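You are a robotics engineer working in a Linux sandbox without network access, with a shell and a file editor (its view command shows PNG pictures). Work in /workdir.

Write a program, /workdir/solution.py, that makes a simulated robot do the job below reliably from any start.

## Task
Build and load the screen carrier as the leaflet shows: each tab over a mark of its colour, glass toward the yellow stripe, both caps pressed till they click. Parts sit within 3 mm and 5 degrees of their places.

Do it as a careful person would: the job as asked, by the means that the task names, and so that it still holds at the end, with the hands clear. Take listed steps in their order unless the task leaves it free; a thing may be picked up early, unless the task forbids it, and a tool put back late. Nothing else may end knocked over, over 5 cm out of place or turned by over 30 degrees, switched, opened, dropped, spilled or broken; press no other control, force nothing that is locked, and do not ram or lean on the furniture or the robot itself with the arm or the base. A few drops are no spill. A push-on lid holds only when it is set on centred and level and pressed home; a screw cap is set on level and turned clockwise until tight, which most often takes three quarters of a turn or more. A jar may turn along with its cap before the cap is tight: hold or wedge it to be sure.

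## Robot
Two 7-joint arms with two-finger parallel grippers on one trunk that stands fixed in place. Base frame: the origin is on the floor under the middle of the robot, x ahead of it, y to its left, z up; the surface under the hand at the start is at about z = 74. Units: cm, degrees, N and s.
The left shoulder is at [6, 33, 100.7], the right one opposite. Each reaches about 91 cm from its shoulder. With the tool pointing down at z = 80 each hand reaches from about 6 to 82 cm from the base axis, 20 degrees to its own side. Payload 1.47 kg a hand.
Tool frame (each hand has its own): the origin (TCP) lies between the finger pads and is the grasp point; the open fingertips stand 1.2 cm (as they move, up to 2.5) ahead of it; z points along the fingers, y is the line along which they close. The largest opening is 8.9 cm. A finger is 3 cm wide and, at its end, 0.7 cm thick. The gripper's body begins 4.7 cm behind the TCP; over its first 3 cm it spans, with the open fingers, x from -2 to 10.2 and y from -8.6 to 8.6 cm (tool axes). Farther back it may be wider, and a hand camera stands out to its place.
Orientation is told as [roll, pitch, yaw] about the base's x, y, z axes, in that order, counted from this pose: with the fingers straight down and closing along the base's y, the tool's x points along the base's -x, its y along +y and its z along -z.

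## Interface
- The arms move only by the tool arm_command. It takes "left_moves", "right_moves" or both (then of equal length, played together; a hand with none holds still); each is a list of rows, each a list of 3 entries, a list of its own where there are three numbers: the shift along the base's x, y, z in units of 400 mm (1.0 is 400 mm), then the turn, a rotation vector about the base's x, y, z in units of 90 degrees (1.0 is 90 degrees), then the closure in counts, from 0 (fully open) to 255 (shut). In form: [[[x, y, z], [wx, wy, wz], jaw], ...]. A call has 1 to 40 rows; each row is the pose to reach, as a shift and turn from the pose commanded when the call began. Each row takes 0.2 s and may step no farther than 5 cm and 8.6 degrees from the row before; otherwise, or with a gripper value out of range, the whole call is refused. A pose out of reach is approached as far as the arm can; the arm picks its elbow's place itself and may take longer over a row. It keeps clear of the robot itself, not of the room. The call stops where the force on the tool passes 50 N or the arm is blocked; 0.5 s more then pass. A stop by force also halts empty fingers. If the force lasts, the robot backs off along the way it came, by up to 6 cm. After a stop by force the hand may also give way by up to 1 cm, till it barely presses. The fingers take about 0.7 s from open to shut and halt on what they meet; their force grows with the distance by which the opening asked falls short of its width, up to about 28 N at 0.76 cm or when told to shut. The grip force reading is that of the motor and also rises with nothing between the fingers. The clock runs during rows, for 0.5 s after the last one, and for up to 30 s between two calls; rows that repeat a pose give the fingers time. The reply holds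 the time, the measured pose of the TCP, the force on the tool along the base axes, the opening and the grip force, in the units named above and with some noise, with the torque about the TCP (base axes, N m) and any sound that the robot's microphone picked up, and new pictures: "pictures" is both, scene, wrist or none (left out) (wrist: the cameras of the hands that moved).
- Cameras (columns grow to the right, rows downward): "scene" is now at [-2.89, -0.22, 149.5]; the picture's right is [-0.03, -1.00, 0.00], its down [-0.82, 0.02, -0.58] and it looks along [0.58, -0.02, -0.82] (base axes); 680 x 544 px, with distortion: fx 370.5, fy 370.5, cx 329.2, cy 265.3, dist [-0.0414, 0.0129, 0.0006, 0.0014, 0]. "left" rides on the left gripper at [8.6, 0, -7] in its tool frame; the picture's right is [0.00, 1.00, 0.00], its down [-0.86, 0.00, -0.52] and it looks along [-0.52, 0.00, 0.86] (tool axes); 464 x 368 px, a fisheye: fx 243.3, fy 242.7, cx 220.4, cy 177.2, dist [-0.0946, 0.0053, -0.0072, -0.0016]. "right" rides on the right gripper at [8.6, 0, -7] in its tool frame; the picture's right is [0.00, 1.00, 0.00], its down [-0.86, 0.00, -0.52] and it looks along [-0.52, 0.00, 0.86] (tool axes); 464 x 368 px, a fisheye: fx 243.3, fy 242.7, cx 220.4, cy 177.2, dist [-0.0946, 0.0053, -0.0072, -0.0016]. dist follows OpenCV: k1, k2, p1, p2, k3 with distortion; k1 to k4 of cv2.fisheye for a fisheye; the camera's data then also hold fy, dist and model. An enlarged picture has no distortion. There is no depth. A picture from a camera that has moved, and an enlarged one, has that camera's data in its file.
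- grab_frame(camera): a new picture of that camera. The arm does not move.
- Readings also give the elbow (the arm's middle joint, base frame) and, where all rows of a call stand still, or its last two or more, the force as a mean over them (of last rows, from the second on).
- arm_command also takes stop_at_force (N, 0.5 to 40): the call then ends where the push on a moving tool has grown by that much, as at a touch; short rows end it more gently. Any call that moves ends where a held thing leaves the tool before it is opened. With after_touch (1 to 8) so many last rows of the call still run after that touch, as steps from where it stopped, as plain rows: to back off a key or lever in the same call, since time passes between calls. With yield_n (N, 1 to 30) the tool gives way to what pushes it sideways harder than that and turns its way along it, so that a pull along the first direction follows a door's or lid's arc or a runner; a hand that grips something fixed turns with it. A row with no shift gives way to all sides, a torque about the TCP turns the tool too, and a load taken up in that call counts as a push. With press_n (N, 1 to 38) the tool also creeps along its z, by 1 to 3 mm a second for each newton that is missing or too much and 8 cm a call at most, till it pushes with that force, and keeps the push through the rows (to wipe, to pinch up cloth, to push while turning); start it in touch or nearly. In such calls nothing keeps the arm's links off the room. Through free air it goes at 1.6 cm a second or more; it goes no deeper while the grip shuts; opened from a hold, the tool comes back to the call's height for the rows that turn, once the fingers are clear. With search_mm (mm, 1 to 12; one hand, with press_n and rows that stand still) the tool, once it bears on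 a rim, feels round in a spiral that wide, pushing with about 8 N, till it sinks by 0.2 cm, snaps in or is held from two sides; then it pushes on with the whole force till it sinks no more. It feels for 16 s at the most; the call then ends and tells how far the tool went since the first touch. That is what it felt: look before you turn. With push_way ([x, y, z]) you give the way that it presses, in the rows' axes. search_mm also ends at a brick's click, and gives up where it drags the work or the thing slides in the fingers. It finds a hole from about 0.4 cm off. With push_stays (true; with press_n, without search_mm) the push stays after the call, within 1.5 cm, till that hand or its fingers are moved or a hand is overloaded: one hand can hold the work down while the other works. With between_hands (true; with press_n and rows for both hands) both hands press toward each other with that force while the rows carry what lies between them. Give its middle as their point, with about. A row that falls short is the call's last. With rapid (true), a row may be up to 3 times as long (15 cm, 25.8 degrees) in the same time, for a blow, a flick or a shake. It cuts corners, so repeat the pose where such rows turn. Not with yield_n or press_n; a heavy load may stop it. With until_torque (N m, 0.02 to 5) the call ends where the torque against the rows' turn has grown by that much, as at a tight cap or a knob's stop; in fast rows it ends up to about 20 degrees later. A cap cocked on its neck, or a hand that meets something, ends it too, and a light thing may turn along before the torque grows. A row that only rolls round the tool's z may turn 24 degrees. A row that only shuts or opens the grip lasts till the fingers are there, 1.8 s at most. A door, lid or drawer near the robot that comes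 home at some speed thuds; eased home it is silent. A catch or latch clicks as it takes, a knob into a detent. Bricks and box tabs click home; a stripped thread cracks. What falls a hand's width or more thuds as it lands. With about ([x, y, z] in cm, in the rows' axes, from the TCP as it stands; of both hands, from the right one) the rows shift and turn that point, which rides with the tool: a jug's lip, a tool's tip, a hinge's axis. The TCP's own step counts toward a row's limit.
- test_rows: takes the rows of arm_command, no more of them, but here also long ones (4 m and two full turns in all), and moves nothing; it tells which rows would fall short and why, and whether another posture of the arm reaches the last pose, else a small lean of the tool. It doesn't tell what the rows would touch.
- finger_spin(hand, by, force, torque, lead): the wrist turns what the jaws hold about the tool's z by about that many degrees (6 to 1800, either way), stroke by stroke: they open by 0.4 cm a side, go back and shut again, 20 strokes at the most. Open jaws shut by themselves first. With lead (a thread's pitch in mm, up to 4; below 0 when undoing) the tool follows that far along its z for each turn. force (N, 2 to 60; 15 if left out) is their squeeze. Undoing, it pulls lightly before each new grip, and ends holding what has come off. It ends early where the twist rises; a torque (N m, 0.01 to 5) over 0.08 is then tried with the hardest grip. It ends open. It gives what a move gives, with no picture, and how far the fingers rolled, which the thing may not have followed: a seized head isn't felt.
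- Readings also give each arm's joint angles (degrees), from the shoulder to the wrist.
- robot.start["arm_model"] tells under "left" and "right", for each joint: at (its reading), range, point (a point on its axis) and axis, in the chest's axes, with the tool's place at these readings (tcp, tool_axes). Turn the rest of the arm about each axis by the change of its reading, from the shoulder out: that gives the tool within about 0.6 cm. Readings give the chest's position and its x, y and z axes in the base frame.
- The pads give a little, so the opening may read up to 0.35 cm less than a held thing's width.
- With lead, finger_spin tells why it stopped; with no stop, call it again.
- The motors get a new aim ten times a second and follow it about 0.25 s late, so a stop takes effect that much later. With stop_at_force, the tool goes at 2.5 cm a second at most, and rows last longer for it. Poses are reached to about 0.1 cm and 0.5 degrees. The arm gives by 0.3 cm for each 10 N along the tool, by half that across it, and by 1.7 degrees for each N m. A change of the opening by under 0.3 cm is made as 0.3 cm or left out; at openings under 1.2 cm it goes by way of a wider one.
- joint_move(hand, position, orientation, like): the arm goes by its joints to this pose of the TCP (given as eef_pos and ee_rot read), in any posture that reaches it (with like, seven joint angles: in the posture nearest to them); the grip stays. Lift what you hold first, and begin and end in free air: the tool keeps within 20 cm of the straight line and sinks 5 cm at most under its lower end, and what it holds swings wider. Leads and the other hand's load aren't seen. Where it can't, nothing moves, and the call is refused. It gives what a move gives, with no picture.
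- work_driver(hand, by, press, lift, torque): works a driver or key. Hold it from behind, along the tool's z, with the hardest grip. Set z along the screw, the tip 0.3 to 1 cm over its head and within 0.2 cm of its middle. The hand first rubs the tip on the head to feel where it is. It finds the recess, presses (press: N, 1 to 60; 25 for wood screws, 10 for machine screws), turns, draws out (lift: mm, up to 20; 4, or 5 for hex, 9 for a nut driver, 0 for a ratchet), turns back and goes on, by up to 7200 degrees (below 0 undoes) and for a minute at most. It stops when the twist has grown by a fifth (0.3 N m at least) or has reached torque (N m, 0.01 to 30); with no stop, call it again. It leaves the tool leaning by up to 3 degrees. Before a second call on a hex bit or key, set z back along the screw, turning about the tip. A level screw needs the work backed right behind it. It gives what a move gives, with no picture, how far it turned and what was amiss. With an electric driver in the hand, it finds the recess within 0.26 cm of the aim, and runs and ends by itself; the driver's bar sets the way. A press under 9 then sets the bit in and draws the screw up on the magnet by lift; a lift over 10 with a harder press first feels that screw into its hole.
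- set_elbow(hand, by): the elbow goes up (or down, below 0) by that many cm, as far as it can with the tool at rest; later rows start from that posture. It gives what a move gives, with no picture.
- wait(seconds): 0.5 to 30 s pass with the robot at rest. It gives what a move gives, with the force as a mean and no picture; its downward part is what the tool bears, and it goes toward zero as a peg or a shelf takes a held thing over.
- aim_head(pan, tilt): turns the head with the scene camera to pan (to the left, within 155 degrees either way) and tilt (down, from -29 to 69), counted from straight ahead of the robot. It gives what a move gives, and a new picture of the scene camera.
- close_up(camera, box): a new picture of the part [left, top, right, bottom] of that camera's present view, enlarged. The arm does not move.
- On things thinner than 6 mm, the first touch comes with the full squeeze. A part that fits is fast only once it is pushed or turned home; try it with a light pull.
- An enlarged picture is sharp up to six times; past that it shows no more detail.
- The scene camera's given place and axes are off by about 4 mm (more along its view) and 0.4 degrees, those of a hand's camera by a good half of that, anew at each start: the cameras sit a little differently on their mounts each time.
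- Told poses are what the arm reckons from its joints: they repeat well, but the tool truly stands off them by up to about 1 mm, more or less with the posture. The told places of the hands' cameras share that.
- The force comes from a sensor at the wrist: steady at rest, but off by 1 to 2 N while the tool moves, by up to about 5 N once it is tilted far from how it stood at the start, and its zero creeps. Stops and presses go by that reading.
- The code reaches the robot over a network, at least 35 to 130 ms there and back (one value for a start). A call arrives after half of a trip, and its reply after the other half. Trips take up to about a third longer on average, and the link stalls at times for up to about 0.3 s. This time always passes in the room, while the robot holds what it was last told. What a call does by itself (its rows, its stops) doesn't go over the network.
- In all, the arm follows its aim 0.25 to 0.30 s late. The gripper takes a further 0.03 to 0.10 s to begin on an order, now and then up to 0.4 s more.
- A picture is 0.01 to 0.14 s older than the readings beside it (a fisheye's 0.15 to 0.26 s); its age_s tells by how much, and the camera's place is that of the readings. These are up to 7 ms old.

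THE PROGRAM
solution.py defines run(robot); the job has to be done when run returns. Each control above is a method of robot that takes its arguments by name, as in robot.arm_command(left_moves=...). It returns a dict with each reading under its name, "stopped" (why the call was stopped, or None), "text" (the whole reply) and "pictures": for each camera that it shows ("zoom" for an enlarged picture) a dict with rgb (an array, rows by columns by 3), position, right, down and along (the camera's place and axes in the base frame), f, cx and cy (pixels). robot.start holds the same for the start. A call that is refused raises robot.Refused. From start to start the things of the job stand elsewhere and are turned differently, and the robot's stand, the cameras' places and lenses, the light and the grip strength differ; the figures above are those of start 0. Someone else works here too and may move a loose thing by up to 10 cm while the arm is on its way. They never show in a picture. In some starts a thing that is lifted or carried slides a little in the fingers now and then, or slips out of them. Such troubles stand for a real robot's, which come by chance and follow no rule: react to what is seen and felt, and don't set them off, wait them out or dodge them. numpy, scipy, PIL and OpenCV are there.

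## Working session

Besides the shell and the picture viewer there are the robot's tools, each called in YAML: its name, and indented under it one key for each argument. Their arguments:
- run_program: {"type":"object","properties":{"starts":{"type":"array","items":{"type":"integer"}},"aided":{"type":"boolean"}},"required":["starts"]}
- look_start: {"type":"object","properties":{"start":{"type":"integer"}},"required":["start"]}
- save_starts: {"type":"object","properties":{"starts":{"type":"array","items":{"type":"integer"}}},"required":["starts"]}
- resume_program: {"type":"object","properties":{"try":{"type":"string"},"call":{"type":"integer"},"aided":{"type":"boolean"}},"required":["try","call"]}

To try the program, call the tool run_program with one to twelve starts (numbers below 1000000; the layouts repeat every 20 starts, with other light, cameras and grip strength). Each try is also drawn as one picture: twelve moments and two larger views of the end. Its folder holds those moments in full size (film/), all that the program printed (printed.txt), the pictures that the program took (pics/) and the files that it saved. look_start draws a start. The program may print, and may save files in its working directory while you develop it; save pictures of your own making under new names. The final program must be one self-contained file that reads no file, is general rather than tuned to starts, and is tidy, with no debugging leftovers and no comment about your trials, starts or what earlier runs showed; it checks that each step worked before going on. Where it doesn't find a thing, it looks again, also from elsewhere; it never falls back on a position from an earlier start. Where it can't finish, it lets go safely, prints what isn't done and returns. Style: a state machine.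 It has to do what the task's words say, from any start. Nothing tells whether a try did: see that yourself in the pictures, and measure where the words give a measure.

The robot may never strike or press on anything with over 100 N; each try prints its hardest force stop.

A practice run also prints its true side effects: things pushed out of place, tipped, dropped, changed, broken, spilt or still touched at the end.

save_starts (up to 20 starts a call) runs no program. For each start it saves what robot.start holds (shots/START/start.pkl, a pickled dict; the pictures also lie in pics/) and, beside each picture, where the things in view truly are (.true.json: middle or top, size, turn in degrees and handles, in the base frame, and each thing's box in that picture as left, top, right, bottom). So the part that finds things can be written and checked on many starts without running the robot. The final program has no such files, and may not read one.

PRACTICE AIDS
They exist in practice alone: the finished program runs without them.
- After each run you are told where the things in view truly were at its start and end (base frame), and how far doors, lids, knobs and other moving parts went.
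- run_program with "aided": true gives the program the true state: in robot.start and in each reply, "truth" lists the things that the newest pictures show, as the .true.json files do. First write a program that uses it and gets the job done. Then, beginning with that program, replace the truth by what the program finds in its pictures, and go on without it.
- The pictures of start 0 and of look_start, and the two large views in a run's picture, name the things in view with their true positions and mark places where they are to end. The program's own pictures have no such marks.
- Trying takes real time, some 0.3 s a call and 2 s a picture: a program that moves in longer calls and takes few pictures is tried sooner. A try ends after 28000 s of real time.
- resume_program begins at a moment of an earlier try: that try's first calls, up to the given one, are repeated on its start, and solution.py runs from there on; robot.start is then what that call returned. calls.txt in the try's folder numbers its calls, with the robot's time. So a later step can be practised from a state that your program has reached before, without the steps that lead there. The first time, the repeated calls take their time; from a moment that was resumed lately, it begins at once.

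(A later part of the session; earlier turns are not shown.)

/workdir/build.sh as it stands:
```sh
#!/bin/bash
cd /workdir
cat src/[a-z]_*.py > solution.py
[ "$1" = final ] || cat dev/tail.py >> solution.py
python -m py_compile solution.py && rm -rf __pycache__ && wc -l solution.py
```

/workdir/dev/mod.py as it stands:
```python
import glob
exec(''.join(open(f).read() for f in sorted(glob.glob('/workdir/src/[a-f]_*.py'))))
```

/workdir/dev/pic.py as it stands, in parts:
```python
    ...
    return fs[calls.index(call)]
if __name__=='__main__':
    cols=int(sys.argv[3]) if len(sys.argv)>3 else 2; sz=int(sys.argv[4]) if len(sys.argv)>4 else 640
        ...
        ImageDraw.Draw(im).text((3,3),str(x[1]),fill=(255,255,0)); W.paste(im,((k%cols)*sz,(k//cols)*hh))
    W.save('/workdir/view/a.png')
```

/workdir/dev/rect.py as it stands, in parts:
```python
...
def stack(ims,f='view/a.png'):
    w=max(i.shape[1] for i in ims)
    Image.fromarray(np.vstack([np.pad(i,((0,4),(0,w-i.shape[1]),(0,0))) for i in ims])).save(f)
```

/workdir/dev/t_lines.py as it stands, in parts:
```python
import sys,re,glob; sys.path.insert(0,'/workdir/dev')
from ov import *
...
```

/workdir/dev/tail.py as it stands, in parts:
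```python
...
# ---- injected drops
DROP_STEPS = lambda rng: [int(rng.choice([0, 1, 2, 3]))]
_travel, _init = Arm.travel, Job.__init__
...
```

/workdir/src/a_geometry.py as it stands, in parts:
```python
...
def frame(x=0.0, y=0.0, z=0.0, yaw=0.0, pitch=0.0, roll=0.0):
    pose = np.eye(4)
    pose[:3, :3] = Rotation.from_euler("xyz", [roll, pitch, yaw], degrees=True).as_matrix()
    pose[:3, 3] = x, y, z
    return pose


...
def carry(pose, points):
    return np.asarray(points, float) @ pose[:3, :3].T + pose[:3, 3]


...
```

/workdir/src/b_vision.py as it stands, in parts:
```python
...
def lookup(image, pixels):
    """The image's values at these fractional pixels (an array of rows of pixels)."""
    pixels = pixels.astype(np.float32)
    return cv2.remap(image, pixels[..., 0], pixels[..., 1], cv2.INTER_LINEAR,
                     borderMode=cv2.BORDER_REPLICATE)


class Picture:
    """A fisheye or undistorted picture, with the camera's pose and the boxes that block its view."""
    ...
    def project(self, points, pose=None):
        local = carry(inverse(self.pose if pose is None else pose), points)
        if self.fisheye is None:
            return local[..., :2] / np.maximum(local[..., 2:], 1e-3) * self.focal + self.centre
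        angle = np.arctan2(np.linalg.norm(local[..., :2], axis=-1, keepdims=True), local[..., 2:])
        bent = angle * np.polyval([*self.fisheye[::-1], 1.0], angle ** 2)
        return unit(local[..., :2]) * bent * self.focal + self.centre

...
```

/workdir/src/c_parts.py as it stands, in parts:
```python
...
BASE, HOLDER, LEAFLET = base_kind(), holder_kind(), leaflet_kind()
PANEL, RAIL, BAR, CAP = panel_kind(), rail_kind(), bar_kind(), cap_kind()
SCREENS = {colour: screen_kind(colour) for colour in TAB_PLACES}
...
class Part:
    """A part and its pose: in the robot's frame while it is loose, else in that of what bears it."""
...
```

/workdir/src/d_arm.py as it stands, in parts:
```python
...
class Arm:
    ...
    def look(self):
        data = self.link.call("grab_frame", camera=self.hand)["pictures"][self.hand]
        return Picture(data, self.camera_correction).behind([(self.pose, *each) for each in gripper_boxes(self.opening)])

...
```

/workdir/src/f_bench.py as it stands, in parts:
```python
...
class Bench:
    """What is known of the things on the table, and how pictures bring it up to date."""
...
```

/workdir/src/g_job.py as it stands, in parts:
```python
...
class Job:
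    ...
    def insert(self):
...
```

run_program:
  starts: [0,1,2,5,6,8,9,11,13,15]
  aided: true

```text
start 0: the program ran to its end; ended at 189 s after 103 calls; force stops 0; side effects: none; picture: runs/020_start0/film.png
truly, at the start (base frame, cm): carrier base middle [49.6, -5.1, 74.8], turned -83.0 degrees; ribbed side panel middle [45.8, 22.2, 77.8], turned -87.0 degrees; notched cross rail middle [46.2, 15.0, 77.3], turned 3.0 degrees; ribbed side panel middle [46.0, 18.5, 77.8], turned -87.0 degrees; notched cross rail middle [46.4, 11.2, 77.3], turned 3.0 degrees; keeper bar middle [54.6, 35.8, 74.5], turned 98.0 degrees; green-tabbed screen middle [52.2, -28.6, 78.9], turned -91.0 degrees; green-tabbed screen middle [43.5, -28.5, 78.9], turned -91.0 degrees; green-tabbed screen middle [58.0, -28.7, 78.9], turned 89.0 degrees; purple-tabbed screen middle [40.6, -28.5, 79.0], turned -91.0 degrees; purple-tabbed screen middle [49.3, -28.6, 79.0], turned 89.0 degrees; red-tabbed screen middle [46.4, -28.5, 79.1], turned -91.0 degrees; red-tabbed screen middle [55.1, -28.6, 79.1], turned -91.0 degrees; locking cap middle [59.6, -42.6, 74.8], turned -136.0 degrees; locking cap middle [66.4, -28.7, 74.8], turned 134.0 degrees; slotted screen holder middle [49.3, -28.6, 75.1], turned -91.0 degrees
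truly, at the end (base frame, cm): carrier base middle [49.5, -5.1, 74.8], turned -83.0 degrees; ribbed side panel middle [50.6, -13.4, 77.9], turned 97.0 degrees; notched cross rail middle [44.3, 11.1, 78.9], turned -45.0 degrees; ribbed side panel middle [48.5, 3.1, 77.9], turned -83.0 degrees; notched cross rail middle [58.9, -4.0, 82.6], turned 97.0 degrees; keeper bar middle [54.6, 35.8, 74.5], turned 98.0 degrees; green-tabbed screen middle [52.2, -28.6, 78.9], turned -91.0 degrees; green-tabbed screen middle [43.5, -28.5, 78.9], turned -91.0 degrees; green-tabbed screen middle [58.0, -28.7, 78.9], turned 89.0 degrees; purple-tabbed screen middle [40.6, -28.5, 79.0], turned -91.0 degrees; purple-tabbed screen middle [49.3, -28.6, 79.0], turned 89.0 degrees; red-tabbed screen middle [46.4, -28.5, 79.1], turned -91.0 degrees; red-tabbed screen middle [55.1, -28.6, 79.1], turned -91.0 degrees; locking cap middle [59.6, -42.6, 74.8], turned -136.0 degrees; locking cap middle [66.4, -28.7, 74.8], turned 134.0 degrees; slotted screen holder middle [49.3, -28.6, 75.1], turned -91.0 degrees
inject 3 8 17
Stopped because the cross rail slips from the fingers. Not done: cross rail, red screen, red screen, purple screen, purple screen, green screen, green screen, green screen, keeper bar, cap, cap

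start 1: the program ran to its end; ended at 101 s after 49 calls; force stops 0; side effects: none; picture: runs/020_start1/film.png
truly, at the start (base frame, cm): carrier base middle [58.9, -8.3, 74.8], turned -88.0 degrees; ribbed side panel middle [56.6, 21.9, 77.8], turned -86.0 degrees; notched cross rail middle [57.1, 14.7, 77.3], turned 4.0 degrees; ribbed side panel middle [56.8, 18.2, 77.8], turned -86.0 degrees; notched cross rail middle [57.3, 10.9, 77.3], turned 4.0 degrees; keeper bar middle [53.1, 35.7, 74.5], turned -102.0 degrees; green-tabbed screen middle [55.9, -30.9, 78.9], turned -87.0 degrees; green-tabbed screen middle [47.2, -31.4, 78.9], turned -87.0 degrees; green-tabbed screen middle [61.6, -30.5, 78.9], turned 93.0 degrees; purple-tabbed screen middle [44.3, -31.6, 79.0], turned -87.0 degrees; purple-tabbed screen middle [53.0, -31.1, 79.0], turned 93.0 degrees; red-tabbed screen middle [50.1, -31.2, 79.1], turned -87.0 degrees; red-tabbed screen middle [58.8, -30.7, 79.1], turned -87.0 degrees; locking cap middle [41.1, -48.4, 74.8], turned 167.0 degrees; locking cap middle [56.8, -44.7, 74.8], turned -163.0 degrees; slotted screen holder middle [53.0, -31.1, 75.1], turned -87.0 degrees
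truly, at the end (base frame, cm): carrier base middle [58.9, -8.3, 74.8], turned -88.0 degrees; ribbed side panel middle [58.7, 14.2, 80.3], turned 167.0 degrees; notched cross rail middle [57.1, 14.7, 77.3], turned 4.0 degrees; ribbed side panel middle [56.9, 18.1, 77.8], turned -86.0 degrees; notched cross rail middle [57.3, 10.9, 77.3], turned 4.0 degrees; keeper bar middle [53.1, 35.7, 74.5], turned -102.0 degrees; green-tabbed screen middle [55.9, -30.9, 78.9], turned -87.0 degrees; green-tabbed screen middle [47.2, -31.4, 78.9], turned -87.0 degrees; green-tabbed screen middle [61.6, -30.5, 78.9], turned 93.0 degrees; purple-tabbed screen middle [44.3, -31.6, 79.0], turned -87.0 degrees; purple-tabbed screen middle [53.0, -31.1, 79.0], turned 93.0 degrees; red-tabbed screen middle [50.1, -31.2, 79.1], turned -87.0 degrees; red-tabbed screen middle [58.8, -30.7, 79.1], turned -87.0 degrees; locking cap middle [41.1, -48.4, 74.8], turned 167.0 degrees; locking cap middle [56.8, -44.7, 74.8], turned -163.0 degrees; slotted screen holder middle [53.0, -31.1, 75.1], turned -87.0 degrees
inject 0 5 16
Stopped because the side panel slips from the fingers. Not done: side panel, side panel, cross rail, cross rail, red screen, red screen, purple screen, purple screen, green screen, green screen, green screen, keeper bar, cap, cap

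start 2: the program ran to its end; ended at 143 s after 71 calls; force stops 0; side effects: none; picture: runs/020_start2/film.png
truly, at the start (base frame, cm): carrier base middle [58.1, 4.1, 74.8], turned 91.0 degrees; ribbed side panel middle [64.3, 36.2, 77.8], turned -92.0 degrees; notched cross rail middle [64.1, 29.0, 77.3], turned -2.0 degrees; ribbed side panel middle [64.2, 32.4, 77.8], turned -92.0 degrees; notched cross rail middle [64.0, 25.2, 77.3], turned -2.0 degrees; keeper bar middle [74.9, 54.3, 74.5], turned -49.0 degrees; green-tabbed screen middle [62.7, -18.0, 78.9], turned -91.0 degrees; green-tabbed screen middle [54.0, -17.8, 78.9], turned -91.0 degrees; green-tabbed screen middle [68.5, -18.2, 78.9], turned 89.0 degrees; purple-tabbed screen middle [51.1, -17.8, 79.0], turned -91.0 degrees; purple-tabbed screen middle [59.8, -18.0, 79.0], turned 89.0 degrees; red-tabbed screen middle [56.9, -17.9, 79.1], turned -91.0 degrees; red-tabbed screen middle [65.6, -18.1, 79.1], turned -91.0 degrees; locking cap middle [48.0, -32.6, 74.8], turned -67.0 degrees; locking cap middle [77.2, -17.8, 74.8], turned 41.0 degrees; slotted panel holder middle [64.2, 30.9, 74.7], turned -92.0 degrees
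truly, at the end (base frame, cm): carrier base middle [58.1, 4.0, 74.8], turned 91.0 degrees; ribbed side panel middle [58.3, -4.0, 77.9], turned 91.0 degrees; notched cross rail middle [64.1, 28.9, 77.3], turned -1.0 degrees; ribbed side panel middle [58.3, 19.9, 74.5], turned 88.0 degrees; notched cross rail middle [64.1, 25.1, 77.3], turned -1.0 degrees; keeper bar middle [74.9, 54.3, 74.5], turned -49.0 degrees; green-tabbed screen middle [62.7, -18.0, 78.9], turned -91.0 degrees; green-tabbed screen middle [54.0, -17.8, 78.9], turned -91.0 degrees; green-tabbed screen middle [68.5, -18.2, 78.9], turned 89.0 degrees; purple-tabbed screen middle [51.1, -17.8, 79.0], turned -91.0 degrees; purple-tabbed screen middle [59.8, -18.0, 79.0], turned 89.0 degrees; red-tabbed screen middle [56.9, -17.9, 79.1], turned -91.0 degrees; red-tabbed screen middle [65.6, -18.1, 79.1], turned -91.0 degrees; locking cap middle [48.0, -32.6, 74.8], turned -67.0 degrees; locking cap middle [77.2, -17.8, 74.8], turned 41.0 degrees
inject 1 10 15
Stopped because the side panel slips from the fingers. Not done: side panel, cross rail, cross rail, red screen, red screen, purple screen, purple screen, green screen, green screen, green screen, keeper bar, cap, cap

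start 5: the program ran to its end; ended at 99 s after 48 calls; force stops 0; side effects: none; picture: runs/020_start5/film.png
truly, at the start (base frame, cm): carrier base middle [58.6, -1.2, 74.8], turned -103.0 degrees; ribbed side panel middle [57.5, 27.3, 77.8], turned -85.0 degrees; notched cross rail middle [58.2, 20.1, 77.3], turned 5.0 degrees; ribbed side panel middle [57.9, 23.5, 77.8], turned -85.0 degrees; notched cross rail middle [58.5, 16.3, 77.3], turned 5.0 degrees; keeper bar middle [54.9, 36.2, 74.5], turned 97.0 degrees; green-tabbed screen middle [64.8, -28.7, 78.9], turned -97.0 degrees; green-tabbed screen middle [56.1, -27.7, 78.9], turned -97.0 degrees; green-tabbed screen middle [70.5, -29.4, 78.9], turned 83.0 degrees; purple-tabbed screen middle [53.3, -27.3, 79.0], turned -97.0 degrees; purple-tabbed screen middle [61.9, -28.4, 79.0], turned 83.0 degrees; red-tabbed screen middle [59.0, -28.0, 79.1], turned -97.0 degrees; red-tabbed screen middle [67.7, -29.1, 79.1], turned -97.0 degrees; locking cap middle [47.1, -22.4, 74.8], turned 23.0 degrees; locking cap middle [46.5, -30.8, 74.8], turned -77.0 degrees; slotted panel holder middle [58.0, 22.0, 74.7], turned -85.0 degrees
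truly, at the end (base frame, cm): carrier base middle [58.6, -1.2, 74.8], turned -103.0 degrees; ribbed side panel middle [64.1, 7.4, 76.2], turned -122.0 degrees; notched cross rail middle [58.2, 20.1, 77.3], turned 5.0 degrees; ribbed side panel middle [57.9, 23.5, 77.8], turned -85.0 degrees; notched cross rail middle [58.5, 16.4, 77.3], turned 5.0 degrees; keeper bar middle [54.9, 36.2, 74.5], turned 97.0 degrees; green-tabbed screen middle [64.8, -28.7, 78.9], turned -97.0 degrees; green-tabbed screen middle [56.1, -27.7, 78.9], turned -97.0 degrees; green-tabbed screen middle [70.5, -29.4, 78.9], turned 83.0 degrees; purple-tabbed screen middle [53.3, -27.3, 79.0], turned -97.0 degrees; purple-tabbed screen middle [61.9, -28.4, 79.0], turned 83.0 degrees; red-tabbed screen middle [59.0, -28.0, 79.1], turned -97.0 degrees; red-tabbed screen middle [67.7, -29.1, 79.1], turned -97.0 degrees; locking cap middle [47.1, -22.4, 74.8], turned 23.0 degrees; locking cap middle [46.5, -30.8, 74.8], turned -77.0 degrees
inject 0 8 15
Stopped because the side panel slips from the fingers. Not done: side panel, side panel, cross rail, cross rail, red screen, red screen, purple screen, purple screen, green screen, green screen, green screen, keeper bar, cap, cap

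start 6: the program ran to its end; ended at 104 s after 49 calls; force stops 0; side effects: none; picture: runs/020_start6/film.png
truly, at the start (base frame, cm): carrier base middle [55.2, -6.8, 74.8], turned 102.0 degrees; ribbed side panel middle [49.7, 21.3, 77.8], turned -88.0 degrees; notched cross rail middle [50.0, 14.0, 77.3], turned 2.0 degrees; ribbed side panel middle [49.9, 17.5, 77.8], turned -88.0 degrees; notched cross rail middle [50.2, 10.2, 77.3], turned 2.0 degrees; keeper bar middle [55.3, 35.5, 74.5], turned 68.0 degrees; green-tabbed screen middle [62.7, -33.4, 78.9], turned -88.0 degrees; green-tabbed screen middle [54.0, -33.7, 78.9], turned -88.0 degrees; green-tabbed screen middle [68.5, -33.2, 78.9], turned 92.0 degrees; purple-tabbed screen middle [51.1, -33.8, 79.0], turned -88.0 degrees; purple-tabbed screen middle [59.8, -33.5, 79.0], turned 92.0 degrees; red-tabbed screen middle [56.9, -33.6, 79.1], turned -88.0 degrees; red-tabbed screen middle [65.6, -33.3, 79.1], turned -88.0 degrees; locking cap middle [53.8, -57.7, 74.8], turned -48.0 degrees; locking cap middle [45.2, -27.6, 74.8], turned 120.0 degrees; slotted panel holder middle [49.9, 15.9, 74.7], turned -88.0 degrees
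truly, at the end (base frame, cm): carrier base middle [55.2, -6.8, 74.8], turned 102.0 degrees; ribbed side panel middle [49.7, 21.3, 77.8], turned -88.0 degrees; notched cross rail middle [50.0, 13.9, 77.3], turned 2.0 degrees; ribbed side panel middle [50.5, 3.6, 77.4], turned 155.0 degrees; notched cross rail middle [50.2, 10.1, 77.3], turned 2.0 degrees; keeper bar middle [55.3, 35.5, 74.5], turned 68.0 degrees; green-tabbed screen middle [62.7, -33.4, 78.9], turned -88.0 degrees; green-tabbed screen middle [54.0, -33.7, 78.9], turned -88.0 degrees; green-tabbed screen middle [68.5, -33.2, 78.9], turned 92.0 degrees; purple-tabbed screen middle [51.1, -33.8, 79.0], turned -88.0 degrees; purple-tabbed screen middle [59.8, -33.5, 79.0], turned 92.0 degrees; red-tabbed screen middle [56.9, -33.6, 79.1], turned -88.0 degrees; red-tabbed screen middle [65.6, -33.3, 79.1], turned -88.0 degrees; locking cap middle [53.8, -57.7, 74.8], turned -48.0 degrees; locking cap middle [45.2, -27.6, 74.8], turned 120.0 degrees; slotted screen holder middle [59.8, -33.5, 75.1], turned -88.0 degrees
inject 0 7 30
Stopped because the side panel slips from the fingers. Not done: side panel, side panel, cross rail, cross rail, red screen, red screen, purple screen, purple screen, green screen, green screen, green screen, keeper bar, cap, cap

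start 8: the program ran to its end; ended at 179 s after 83 calls; force stops 0; side effects: none; picture: runs/020_start8/film.png
truly, at the start (base frame, cm): carrier base middle [67.1, 1.0, 74.8], turned -99.0 degrees; ribbed side panel middle [65.3, 30.8, 77.8], turned -105.0 degrees; notched cross rail middle [63.5, 23.8, 77.3], turned -15.0 degrees; ribbed side panel middle [64.4, 27.1, 77.8], turned -105.0 degrees; notched cross rail middle [62.5, 20.1, 77.3], turned -15.0 degrees; keeper bar middle [67.8, 45.4, 74.5], turned 67.0 degrees; green-tabbed screen middle [69.6, -23.1, 78.9], turned -84.0 degrees; green-tabbed screen middle [60.9, -23.9, 78.9], turned -84.0 degrees; green-tabbed screen middle [75.3, -22.5, 78.9], turned 96.0 degrees; purple-tabbed screen middle [58.0, -24.2, 79.0], turned -84.0 degrees; purple-tabbed screen middle [66.7, -23.4, 79.0], turned 96.0 degrees; red-tabbed screen middle [63.8, -23.7, 79.1], turned -84.0 degrees; red-tabbed screen middle [72.5, -22.8, 79.1], turned -84.0 degrees; locking cap middle [61.4, -41.5, 74.8], turned 20.0 degrees; locking cap middle [50.4, -22.5, 74.8], turned -123.0 degrees; slotted screen holder middle [66.7, -23.4, 75.1], turned -84.0 degrees
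truly, at the end (base frame, cm): carrier base middle [58.2, 2.5, 74.8], turned -98.0 degrees; ribbed side panel middle [59.5, 10.5, 77.9], turned -98.0 degrees; notched cross rail middle [63.5, 23.7, 77.3], turned -15.0 degrees; ribbed side panel middle [59.7, 4.8, 76.1], turned -27.0 degrees; notched cross rail middle [62.5, 20.1, 77.3], turned -15.0 degrees; keeper bar middle [67.8, 45.4, 74.5], turned 67.0 degrees; green-tabbed screen middle [69.6, -23.1, 78.9], turned -84.0 degrees; green-tabbed screen middle [60.9, -23.9, 78.9], turned -84.0 degrees; green-tabbed screen middle [75.3, -22.5, 78.9], turned 96.0 degrees; purple-tabbed screen middle [58.0, -24.2, 79.0], turned -84.0 degrees; purple-tabbed screen middle [66.7, -23.4, 79.0], turned 96.0 degrees; red-tabbed screen middle [63.8, -23.7, 79.1], turned -84.0 degrees; red-tabbed screen middle [72.5, -22.8, 79.1], turned -84.0 degrees; locking cap middle [61.4, -41.5, 74.8], turned 20.0 degrees; locking cap middle [50.4, -22.5, 74.8], turned -123.0 degrees
again: 1 the side panel is not where it was seen
inject 1 10 20
Stopped because the side panel slips from the fingers. Not done: side panel, cross rail, cross rail, red screen, red screen, purple screen, purple screen, green screen, green screen, green screen, keeper bar, cap, cap

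start 9: the program ran to its end; ended at 159 s after 84 calls; force stops 0; side effects: none; picture: runs/020_start9/film.png
truly, at the start (base frame, cm): carrier base middle [59.2, 5.0, 74.8], turned -91.0 degrees; ribbed side panel middle [62.1, 31.1, 77.8], turned -95.0 degrees; notched cross rail middle [61.5, 23.8, 77.3], turned -5.0 degrees; ribbed side panel middle [61.8, 27.3, 77.8], turned -95.0 degrees; notched cross rail middle [61.2, 20.0, 77.3], turned -5.0 degrees; keeper bar middle [68.7, 49.9, 74.5], turned -31.0 degrees; green-tabbed screen middle [61.7, -20.7, 78.9], turned -104.0 degrees; green-tabbed screen middle [53.2, -18.6, 78.9], turned -104.0 degrees; green-tabbed screen middle [67.3, -22.1, 78.9], turned 76.0 degrees; purple-tabbed screen middle [50.4, -17.9, 79.0], turned -104.0 degrees; purple-tabbed screen middle [58.9, -20.0, 79.0], turned 76.0 degrees; red-tabbed screen middle [56.1, -19.3, 79.1], turned -104.0 degrees; red-tabbed screen middle [64.5, -21.4, 79.1], turned -104.0 degrees; locking cap middle [72.5, -36.8, 74.8], turned -57.0 degrees; locking cap middle [52.8, -36.5, 74.8], turned 26.0 degrees; slotted screen holder middle [58.9, -20.0, 75.1], turned -104.0 degrees
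truly, at the end (base frame, cm): carrier base middle [59.2, 5.0, 74.8], turned -91.0 degrees; ribbed side panel middle [59.2, 13.0, 77.9], turned -91.0 degrees; notched cross rail middle [74.6, 10.4, 74.4], turned 85.0 degrees; ribbed side panel middle [59.2, -3.1, 77.9], turned 89.0 degrees; notched cross rail middle [61.2, 20.0, 77.3], turned -5.0 degrees; keeper bar middle [68.7, 49.9, 74.5], turned -31.0 degrees; green-tabbed screen middle [61.7, -20.7, 78.9], turned -104.0 degrees; green-tabbed screen middle [53.2, -18.6, 78.9], turned -104.0 degrees; green-tabbed screen middle [67.3, -22.1, 78.9], turned 76.0 degrees; purple-tabbed screen middle [50.4, -17.9, 79.0], turned -104.0 degrees; purple-tabbed screen middle [58.9, -20.0, 79.0], turned 76.0 degrees; red-tabbed screen middle [56.1, -19.3, 79.1], turned -104.0 degrees; red-tabbed screen middle [64.5, -21.4, 79.1], turned -104.0 degrees; locking cap middle [72.5, -36.8, 74.8], turned -57.0 degrees; locking cap middle [52.8, -36.5, 74.8], turned 26.0 degrees
inject 2 14 17
Stopped because the cross rail slips from the fingers. Not done: cross rail, cross rail, red screen, red screen, purple screen, purple screen, green screen, green screen, green screen, keeper bar, cap, cap

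start 11: the program ran to its end; ended at 137 s after 62 calls; force stops 0; side effects: none; picture: runs/020_start11/film.png
truly, at the start (base frame, cm): carrier base middle [65.8, -4.4, 74.8], turned -74.0 degrees; ribbed side panel middle [68.8, 23.6, 77.8], turned -88.0 degrees; notched cross rail middle [69.0, 16.3, 77.3], turned 2.0 degrees; ribbed side panel middle [68.9, 19.8, 77.8], turned -88.0 degrees; notched cross rail middle [69.2, 12.5, 77.3], turned 2.0 degrees; keeper bar middle [60.3, 41.5, 74.5], turned -137.0 degrees; green-tabbed screen middle [73.9, -30.1, 78.9], turned -92.0 degrees; green-tabbed screen middle [65.2, -29.8, 78.9], turned -92.0 degrees; green-tabbed screen middle [79.7, -30.4, 78.9], turned 88.0 degrees; purple-tabbed screen middle [62.3, -29.7, 79.0], turned -92.0 degrees; purple-tabbed screen middle [71.0, -30.0, 79.0], turned 88.0 degrees; red-tabbed screen middle [68.1, -29.9, 79.1], turned -92.0 degrees; red-tabbed screen middle [76.8, -30.3, 79.1], turned -92.0 degrees; locking cap middle [73.4, -45.0, 74.8], turned -8.0 degrees; locking cap middle [56.5, -32.9, 74.8], turned 32.0 degrees; slotted screen holder middle [71.0, -30.0, 75.1], turned -92.0 degrees
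truly, at the end (base frame, cm): carrier base middle [60.5, -5.1, 74.8], turned -75.0 degrees; ribbed side panel middle [68.8, 23.6, 77.8], turned -88.0 degrees; notched cross rail middle [69.0, 16.2, 77.3], turned 2.0 degrees; ribbed side panel middle [58.4, 2.7, 77.9], turned -75.0 degrees; notched cross rail middle [69.2, 12.4, 77.3], turned 2.0 degrees; keeper bar middle [60.3, 41.5, 74.5], turned -137.0 degrees; green-tabbed screen middle [70.5, -30.0, 78.9], turned -93.0 degrees; green-tabbed screen middle [61.9, -29.6, 78.9], turned -92.0 degrees; green-tabbed screen middle [76.3, -30.3, 78.9], turned 87.0 degrees; purple-tabbed screen middle [58.6, -29.5, 79.0], turned -93.0 degrees; purple-tabbed screen middle [67.6, -29.9, 79.0], turned 87.0 degrees; red-tabbed screen middle [64.7, -29.7, 79.1], turned -93.0 degrees; red-tabbed screen middle [73.4, -30.1, 79.1], turned -93.0 degrees; locking cap middle [73.4, -45.0, 74.8], turned -8.0 degrees; locking cap middle [55.6, -32.8, 74.8], turned 31.0 degrees; slotted panel holder middle [69.0, 18.1, 74.7], turned -88.0 degrees
Stopped because a side panel is out of reach. Not done: side panel, cross rail, cross rail, red screen, red screen, purple screen, purple screen, green screen, green screen, green screen, keeper bar, cap, cap

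start 13: the program ran to its end; ended at 129 s after 68 calls; force stops 0; side effects: none; picture: runs/020_start13/film.png
truly, at the start (base frame, cm): carrier base middle [49.3, -4.8, 74.8], turned 179.0 degrees; ribbed side panel middle [44.8, 24.7, 77.8], turned -77.0 degrees; notched cross rail middle [46.4, 17.6, 77.3], turned 13.0 degrees; ribbed side panel middle [45.6, 21.0, 77.8], turned -77.0 degrees; notched cross rail middle [47.2, 13.9, 77.3], turned 13.0 degrees; keeper bar middle [44.4, 40.3, 74.5], turned -87.0 degrees; green-tabbed screen middle [43.2, -29.7, 78.9], turned -98.0 degrees; green-tabbed screen middle [34.6, -28.5, 78.9], turned -98.0 degrees; green-tabbed screen middle [49.0, -30.4, 78.9], turned 82.0 degrees; purple-tabbed screen middle [31.7, -28.1, 79.0], turned -98.0 degrees; purple-tabbed screen middle [40.3, -29.3, 79.0], turned 82.0 degrees; red-tabbed screen middle [37.5, -28.9, 79.1], turned -98.0 degrees; red-tabbed screen middle [46.1, -30.0, 79.1], turned -98.0 degrees; locking cap middle [66.5, -29.7, 74.8], turned -114.0 degrees; locking cap middle [46.5, -44.8, 74.8], turned -86.0 degrees; slotted screen holder middle [40.3, -29.3, 75.1], turned -98.0 degrees
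truly, at the end (base frame, cm): carrier base middle [49.3, -4.7, 74.8], turned 179.0 degrees; ribbed side panel middle [44.1, 5.1, 77.5], turned -78.0 degrees; notched cross rail middle [46.4, 17.5, 77.3], turned 13.0 degrees; ribbed side panel middle [57.4, -4.9, 77.9], turned 179.0 degrees; notched cross rail middle [47.2, 13.8, 77.3], turned 13.0 degrees; keeper bar middle [44.4, 40.3, 74.5], turned -87.0 degrees; green-tabbed screen middle [43.2, -29.7, 78.9], turned -98.0 degrees; green-tabbed screen middle [34.6, -28.5, 78.9], turned -98.0 degrees; green-tabbed screen middle [49.0, -30.4, 78.9], turned 82.0 degrees; purple-tabbed screen middle [31.7, -28.1, 79.0], turned -98.0 degrees; purple-tabbed screen middle [40.3, -29.3, 79.0], turned 82.0 degrees; red-tabbed screen middle [37.5, -28.9, 79.1], turned -98.0 degrees; red-tabbed screen middle [46.1, -30.0, 79.1], turned -98.0 degrees; locking cap middle [66.5, -29.7, 74.8], turned -114.0 degrees; locking cap middle [46.5, -44.8, 74.8], turned -86.0 degrees; slotted screen holder middle [40.3, -29.3, 75.1], turned -98.0 degrees
inject 1 8 18
Stopped because the side panel slips from the fingers. Not done: side panel, cross rail, cross rail, red screen, red screen, purple screen, purple screen, green screen, green screen, green screen, keeper bar, cap, cap

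start 15: the program ran to its end; ended at 133 s after 69 calls; force stops 0; side effects: none; picture: runs/020_start15/film.png
truly, at the start (base frame, cm): carrier base middle [58.6, 4.9, 74.8], turned -92.0 degrees; ribbed side panel middle [56.0, 32.0, 77.8], turned -96.0 degrees; notched cross rail middle [55.2, 24.7, 77.3], turned -6.0 degrees; ribbed side panel middle [55.5, 28.2, 77.8], turned -96.0 degrees; notched cross rail middle [54.8, 21.0, 77.3], turned -6.0 degrees; keeper bar middle [67.4, 49.2, 74.5], turned -1.0 degrees; green-tabbed screen middle [60.0, -19.4, 78.9], turned -103.0 degrees; green-tabbed screen middle [51.6, -17.4, 78.9], turned -103.0 degrees; green-tabbed screen middle [65.7, -20.7, 78.9], turned 77.0 degrees; purple-tabbed screen middle [48.8, -16.7, 79.0], turned -103.0 degrees; purple-tabbed screen middle [57.2, -18.7, 79.0], turned 77.0 degrees; red-tabbed screen middle [54.4, -18.0, 79.1], turned -103.0 degrees; red-tabbed screen middle [62.9, -20.0, 79.1], turned -103.0 degrees; locking cap middle [76.7, -27.2, 74.8], turned 138.0 degrees; locking cap middle [74.8, -35.4, 74.8], turned 163.0 degrees; slotted panel holder middle [55.4, 26.6, 74.7], turned -96.0 degrees
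truly, at the end (base frame, cm): carrier base middle [58.6, 4.9, 74.8], turned -91.0 degrees; ribbed side panel middle [58.8, 13.3, 77.9], turned -91.0 degrees; notched cross rail middle [55.2, 24.7, 77.3], turned -6.0 degrees; ribbed side panel middle [53.2, 6.2, 79.4], turned 89.0 degrees; notched cross rail middle [54.7, 20.9, 77.3], turned -6.0 degrees; keeper bar middle [67.4, 49.2, 74.5], turned -1.0 degrees; green-tabbed screen middle [60.0, -19.4, 78.9], turned -103.0 degrees; green-tabbed screen middle [51.6, -17.4, 78.9], turned -103.0 degrees; green-tabbed screen middle [65.7, -20.7, 78.9], turned 77.0 degrees; purple-tabbed screen middle [48.8, -16.7, 79.0], turned -103.0 degrees; purple-tabbed screen middle [57.2, -18.7, 79.0], turned 77.0 degrees; red-tabbed screen middle [54.4, -18.0, 79.1], turned -103.0 degrees; red-tabbed screen middle [62.9, -20.0, 79.1], turned -103.0 degrees; locking cap middle [76.7, -27.2, 74.8], turned 138.0 degrees; locking cap middle [74.8, -35.4, 74.8], turned 163.0 degrees
inject 1 14 30
Stopped because the side panel slips from the fingers. Not done: side panel, cross rail, cross rail, red screen, red screen, purple screen, purple screen, green screen, green screen, green screen, keeper bar, cap, cap
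```

```bash
cd /workdir && cat > dev/cases.py <<'E'
import sys,glob,pickle; sys.path.insert(0,'/workdir/dev')
from mod import *
from PIL import Image
KINDS={k.name:k for k in [BASE,HOLDER,PANEL,RAIL,BAR,CAP,*SCREENS.values()]}
def pic(d):
    p=Picture.__new__(Picture); p.__dict__.update(d); p.rgb=p.rgb.astype(np.float32); p.tints={}; return p
def load(f):
    d=pickle.load(open(f,'rb')); P=lambda l:[Part(KINDS[n],p) for n,p in l]
    b=Bench(); b.base,b.holder,b.leaflet,b.built,b.todo,b.loose=d['base'],d['holder'],d['leaflet'],P(d['built']),P(d['todo']),P(d['loose'])
    d['bench']=b; d['pictures']=[pic(x) for x in d['pictures']]; d['head']=d['head'] and pic(d['head']); d['kind']=KINDS[d['part'][0]]
    d['name']=f.split('/')[-2].replace('start','')+f.split('/')[-1][4:-4].replace('1','').rjust(0)
    return d
def files(pats): return [f for p in pats.split(',') for f in sorted(glob.glob(f'/workdir/runs/{p}/case*.pkl'))]
def grid(ims,cols,f='/workdir/view/a.png'):
    h=max(i.shape[0] for i in ims); w=max(i.shape[1] for i in ims)
    ims=[np.pad(i,((0,h-i.shape[0]),(0,w-i.shape[1]),(0,0))) for i in ims]; ims+=[ims[0]*0]*(-len(ims)%cols)
    Image.fromarray(np.vstack([np.hstack(ims[k:k+cols]) for k in range(0,len(ims),cols)])).save(f)
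if __name__=='__main__':
    ims=[]; which=[int(k) for k in sys.argv[2].split(',')]
    for f in files(sys.argv[1]):
        d=load(f)
        for k in which:
            im=d['pictures'][k].rgb.astype(np.uint8)[:300].copy(); cv2.putText(im,d['name'],(4,16),0,.6,(255,0,255),2); ims.append(im)
    grid(ims,4)
E
python dev/cases.py '020_*' 0,2
```

```text
(no output)
```

View /workdir/view/a.png

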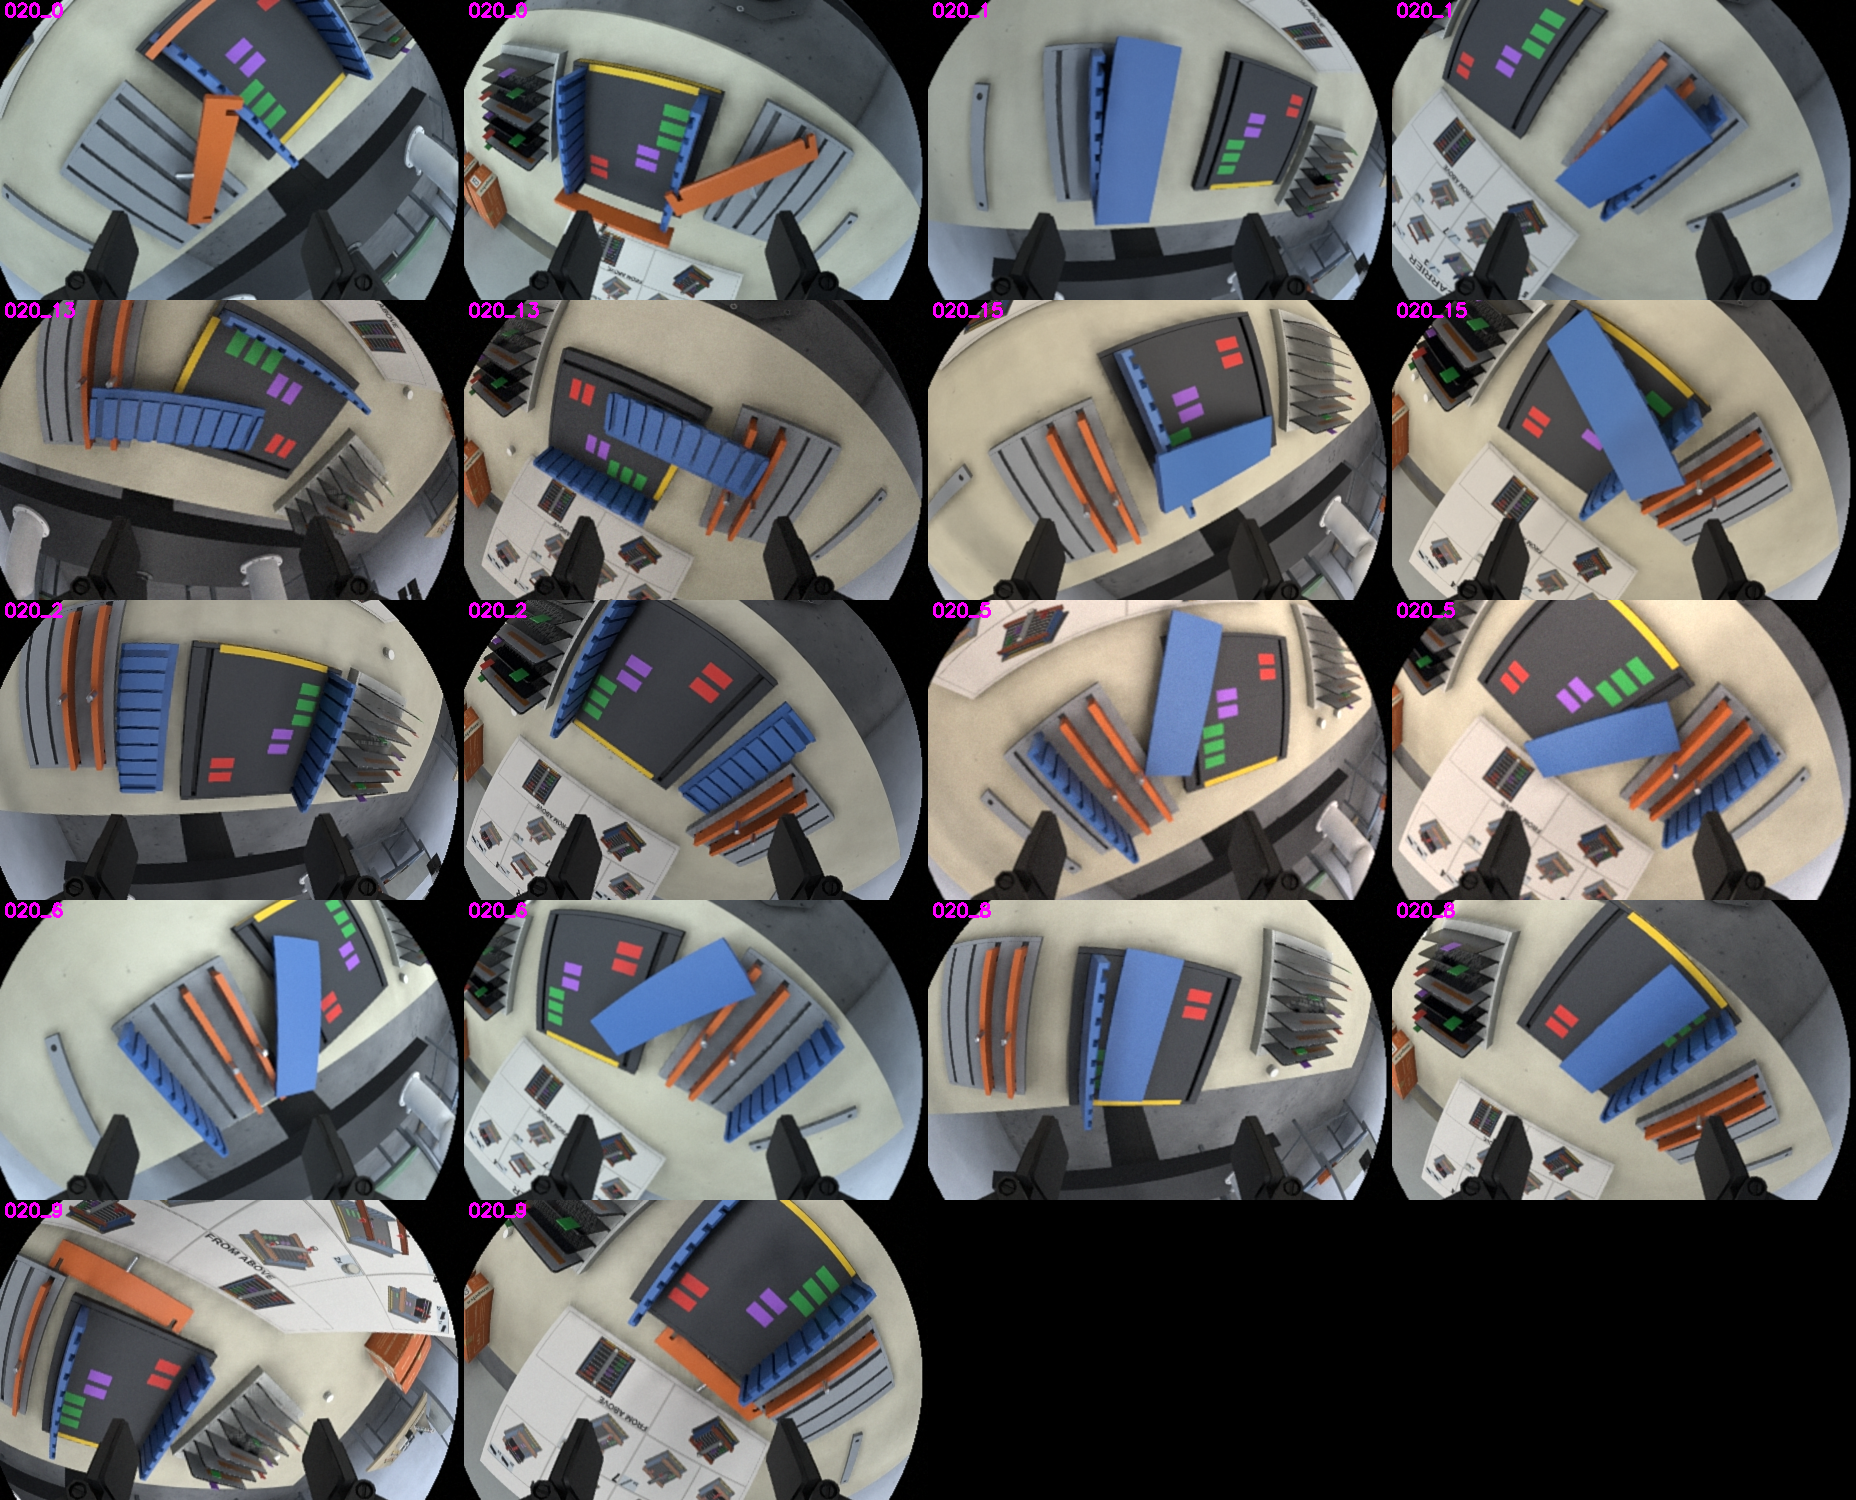

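```bash
cd /workdir && sed -i 's/rng.choice(\[0, 1, 2, 3\])/rng.choice([4, 5, 6, 7, 8, 9, 10])/' dev/tail.py && ./build.sh && cat > dev/t_z.py <<'E'
import sys; sys.path.insert(0,'/workdir/dev')
from cases import *
ims=[]
for f,k,c,z,yaw in [('020_start2',0,(58.3,19.9),75.1,-2),('020_start2',1,(58.3,19.9),75.1,-2),('020_start2',3,(58.3,19.9),75.1,-2),('020_start9',0,(74.6,10.4),74.8,85),('020_start9',1,(74.6,10.4),74.8,85)]:
    d=load(files(f)[0]); p=d['pictures'][k]
    g=np.stack(np.meshgrid(np.arange(-12,12,0.025),np.arange(5,-5,-0.025),[0.0]),-1)[:,:,0]
    im=lookup(p.rgb,p.project(carry(frame(*c,z,yaw),g))).astype(np.uint8)
    for x in range(-12,12): cv2.line(im,((x+12)*40,0),((x+12)*40,8),(255,255,0))
    for y in range(10): cv2.line(im,(0,y*40),(8,y*40),(255,255,0))
    ims.append(im)
grid(ims,2)
E
python dev/t_z.py
```

```text
1690 solution.py
```

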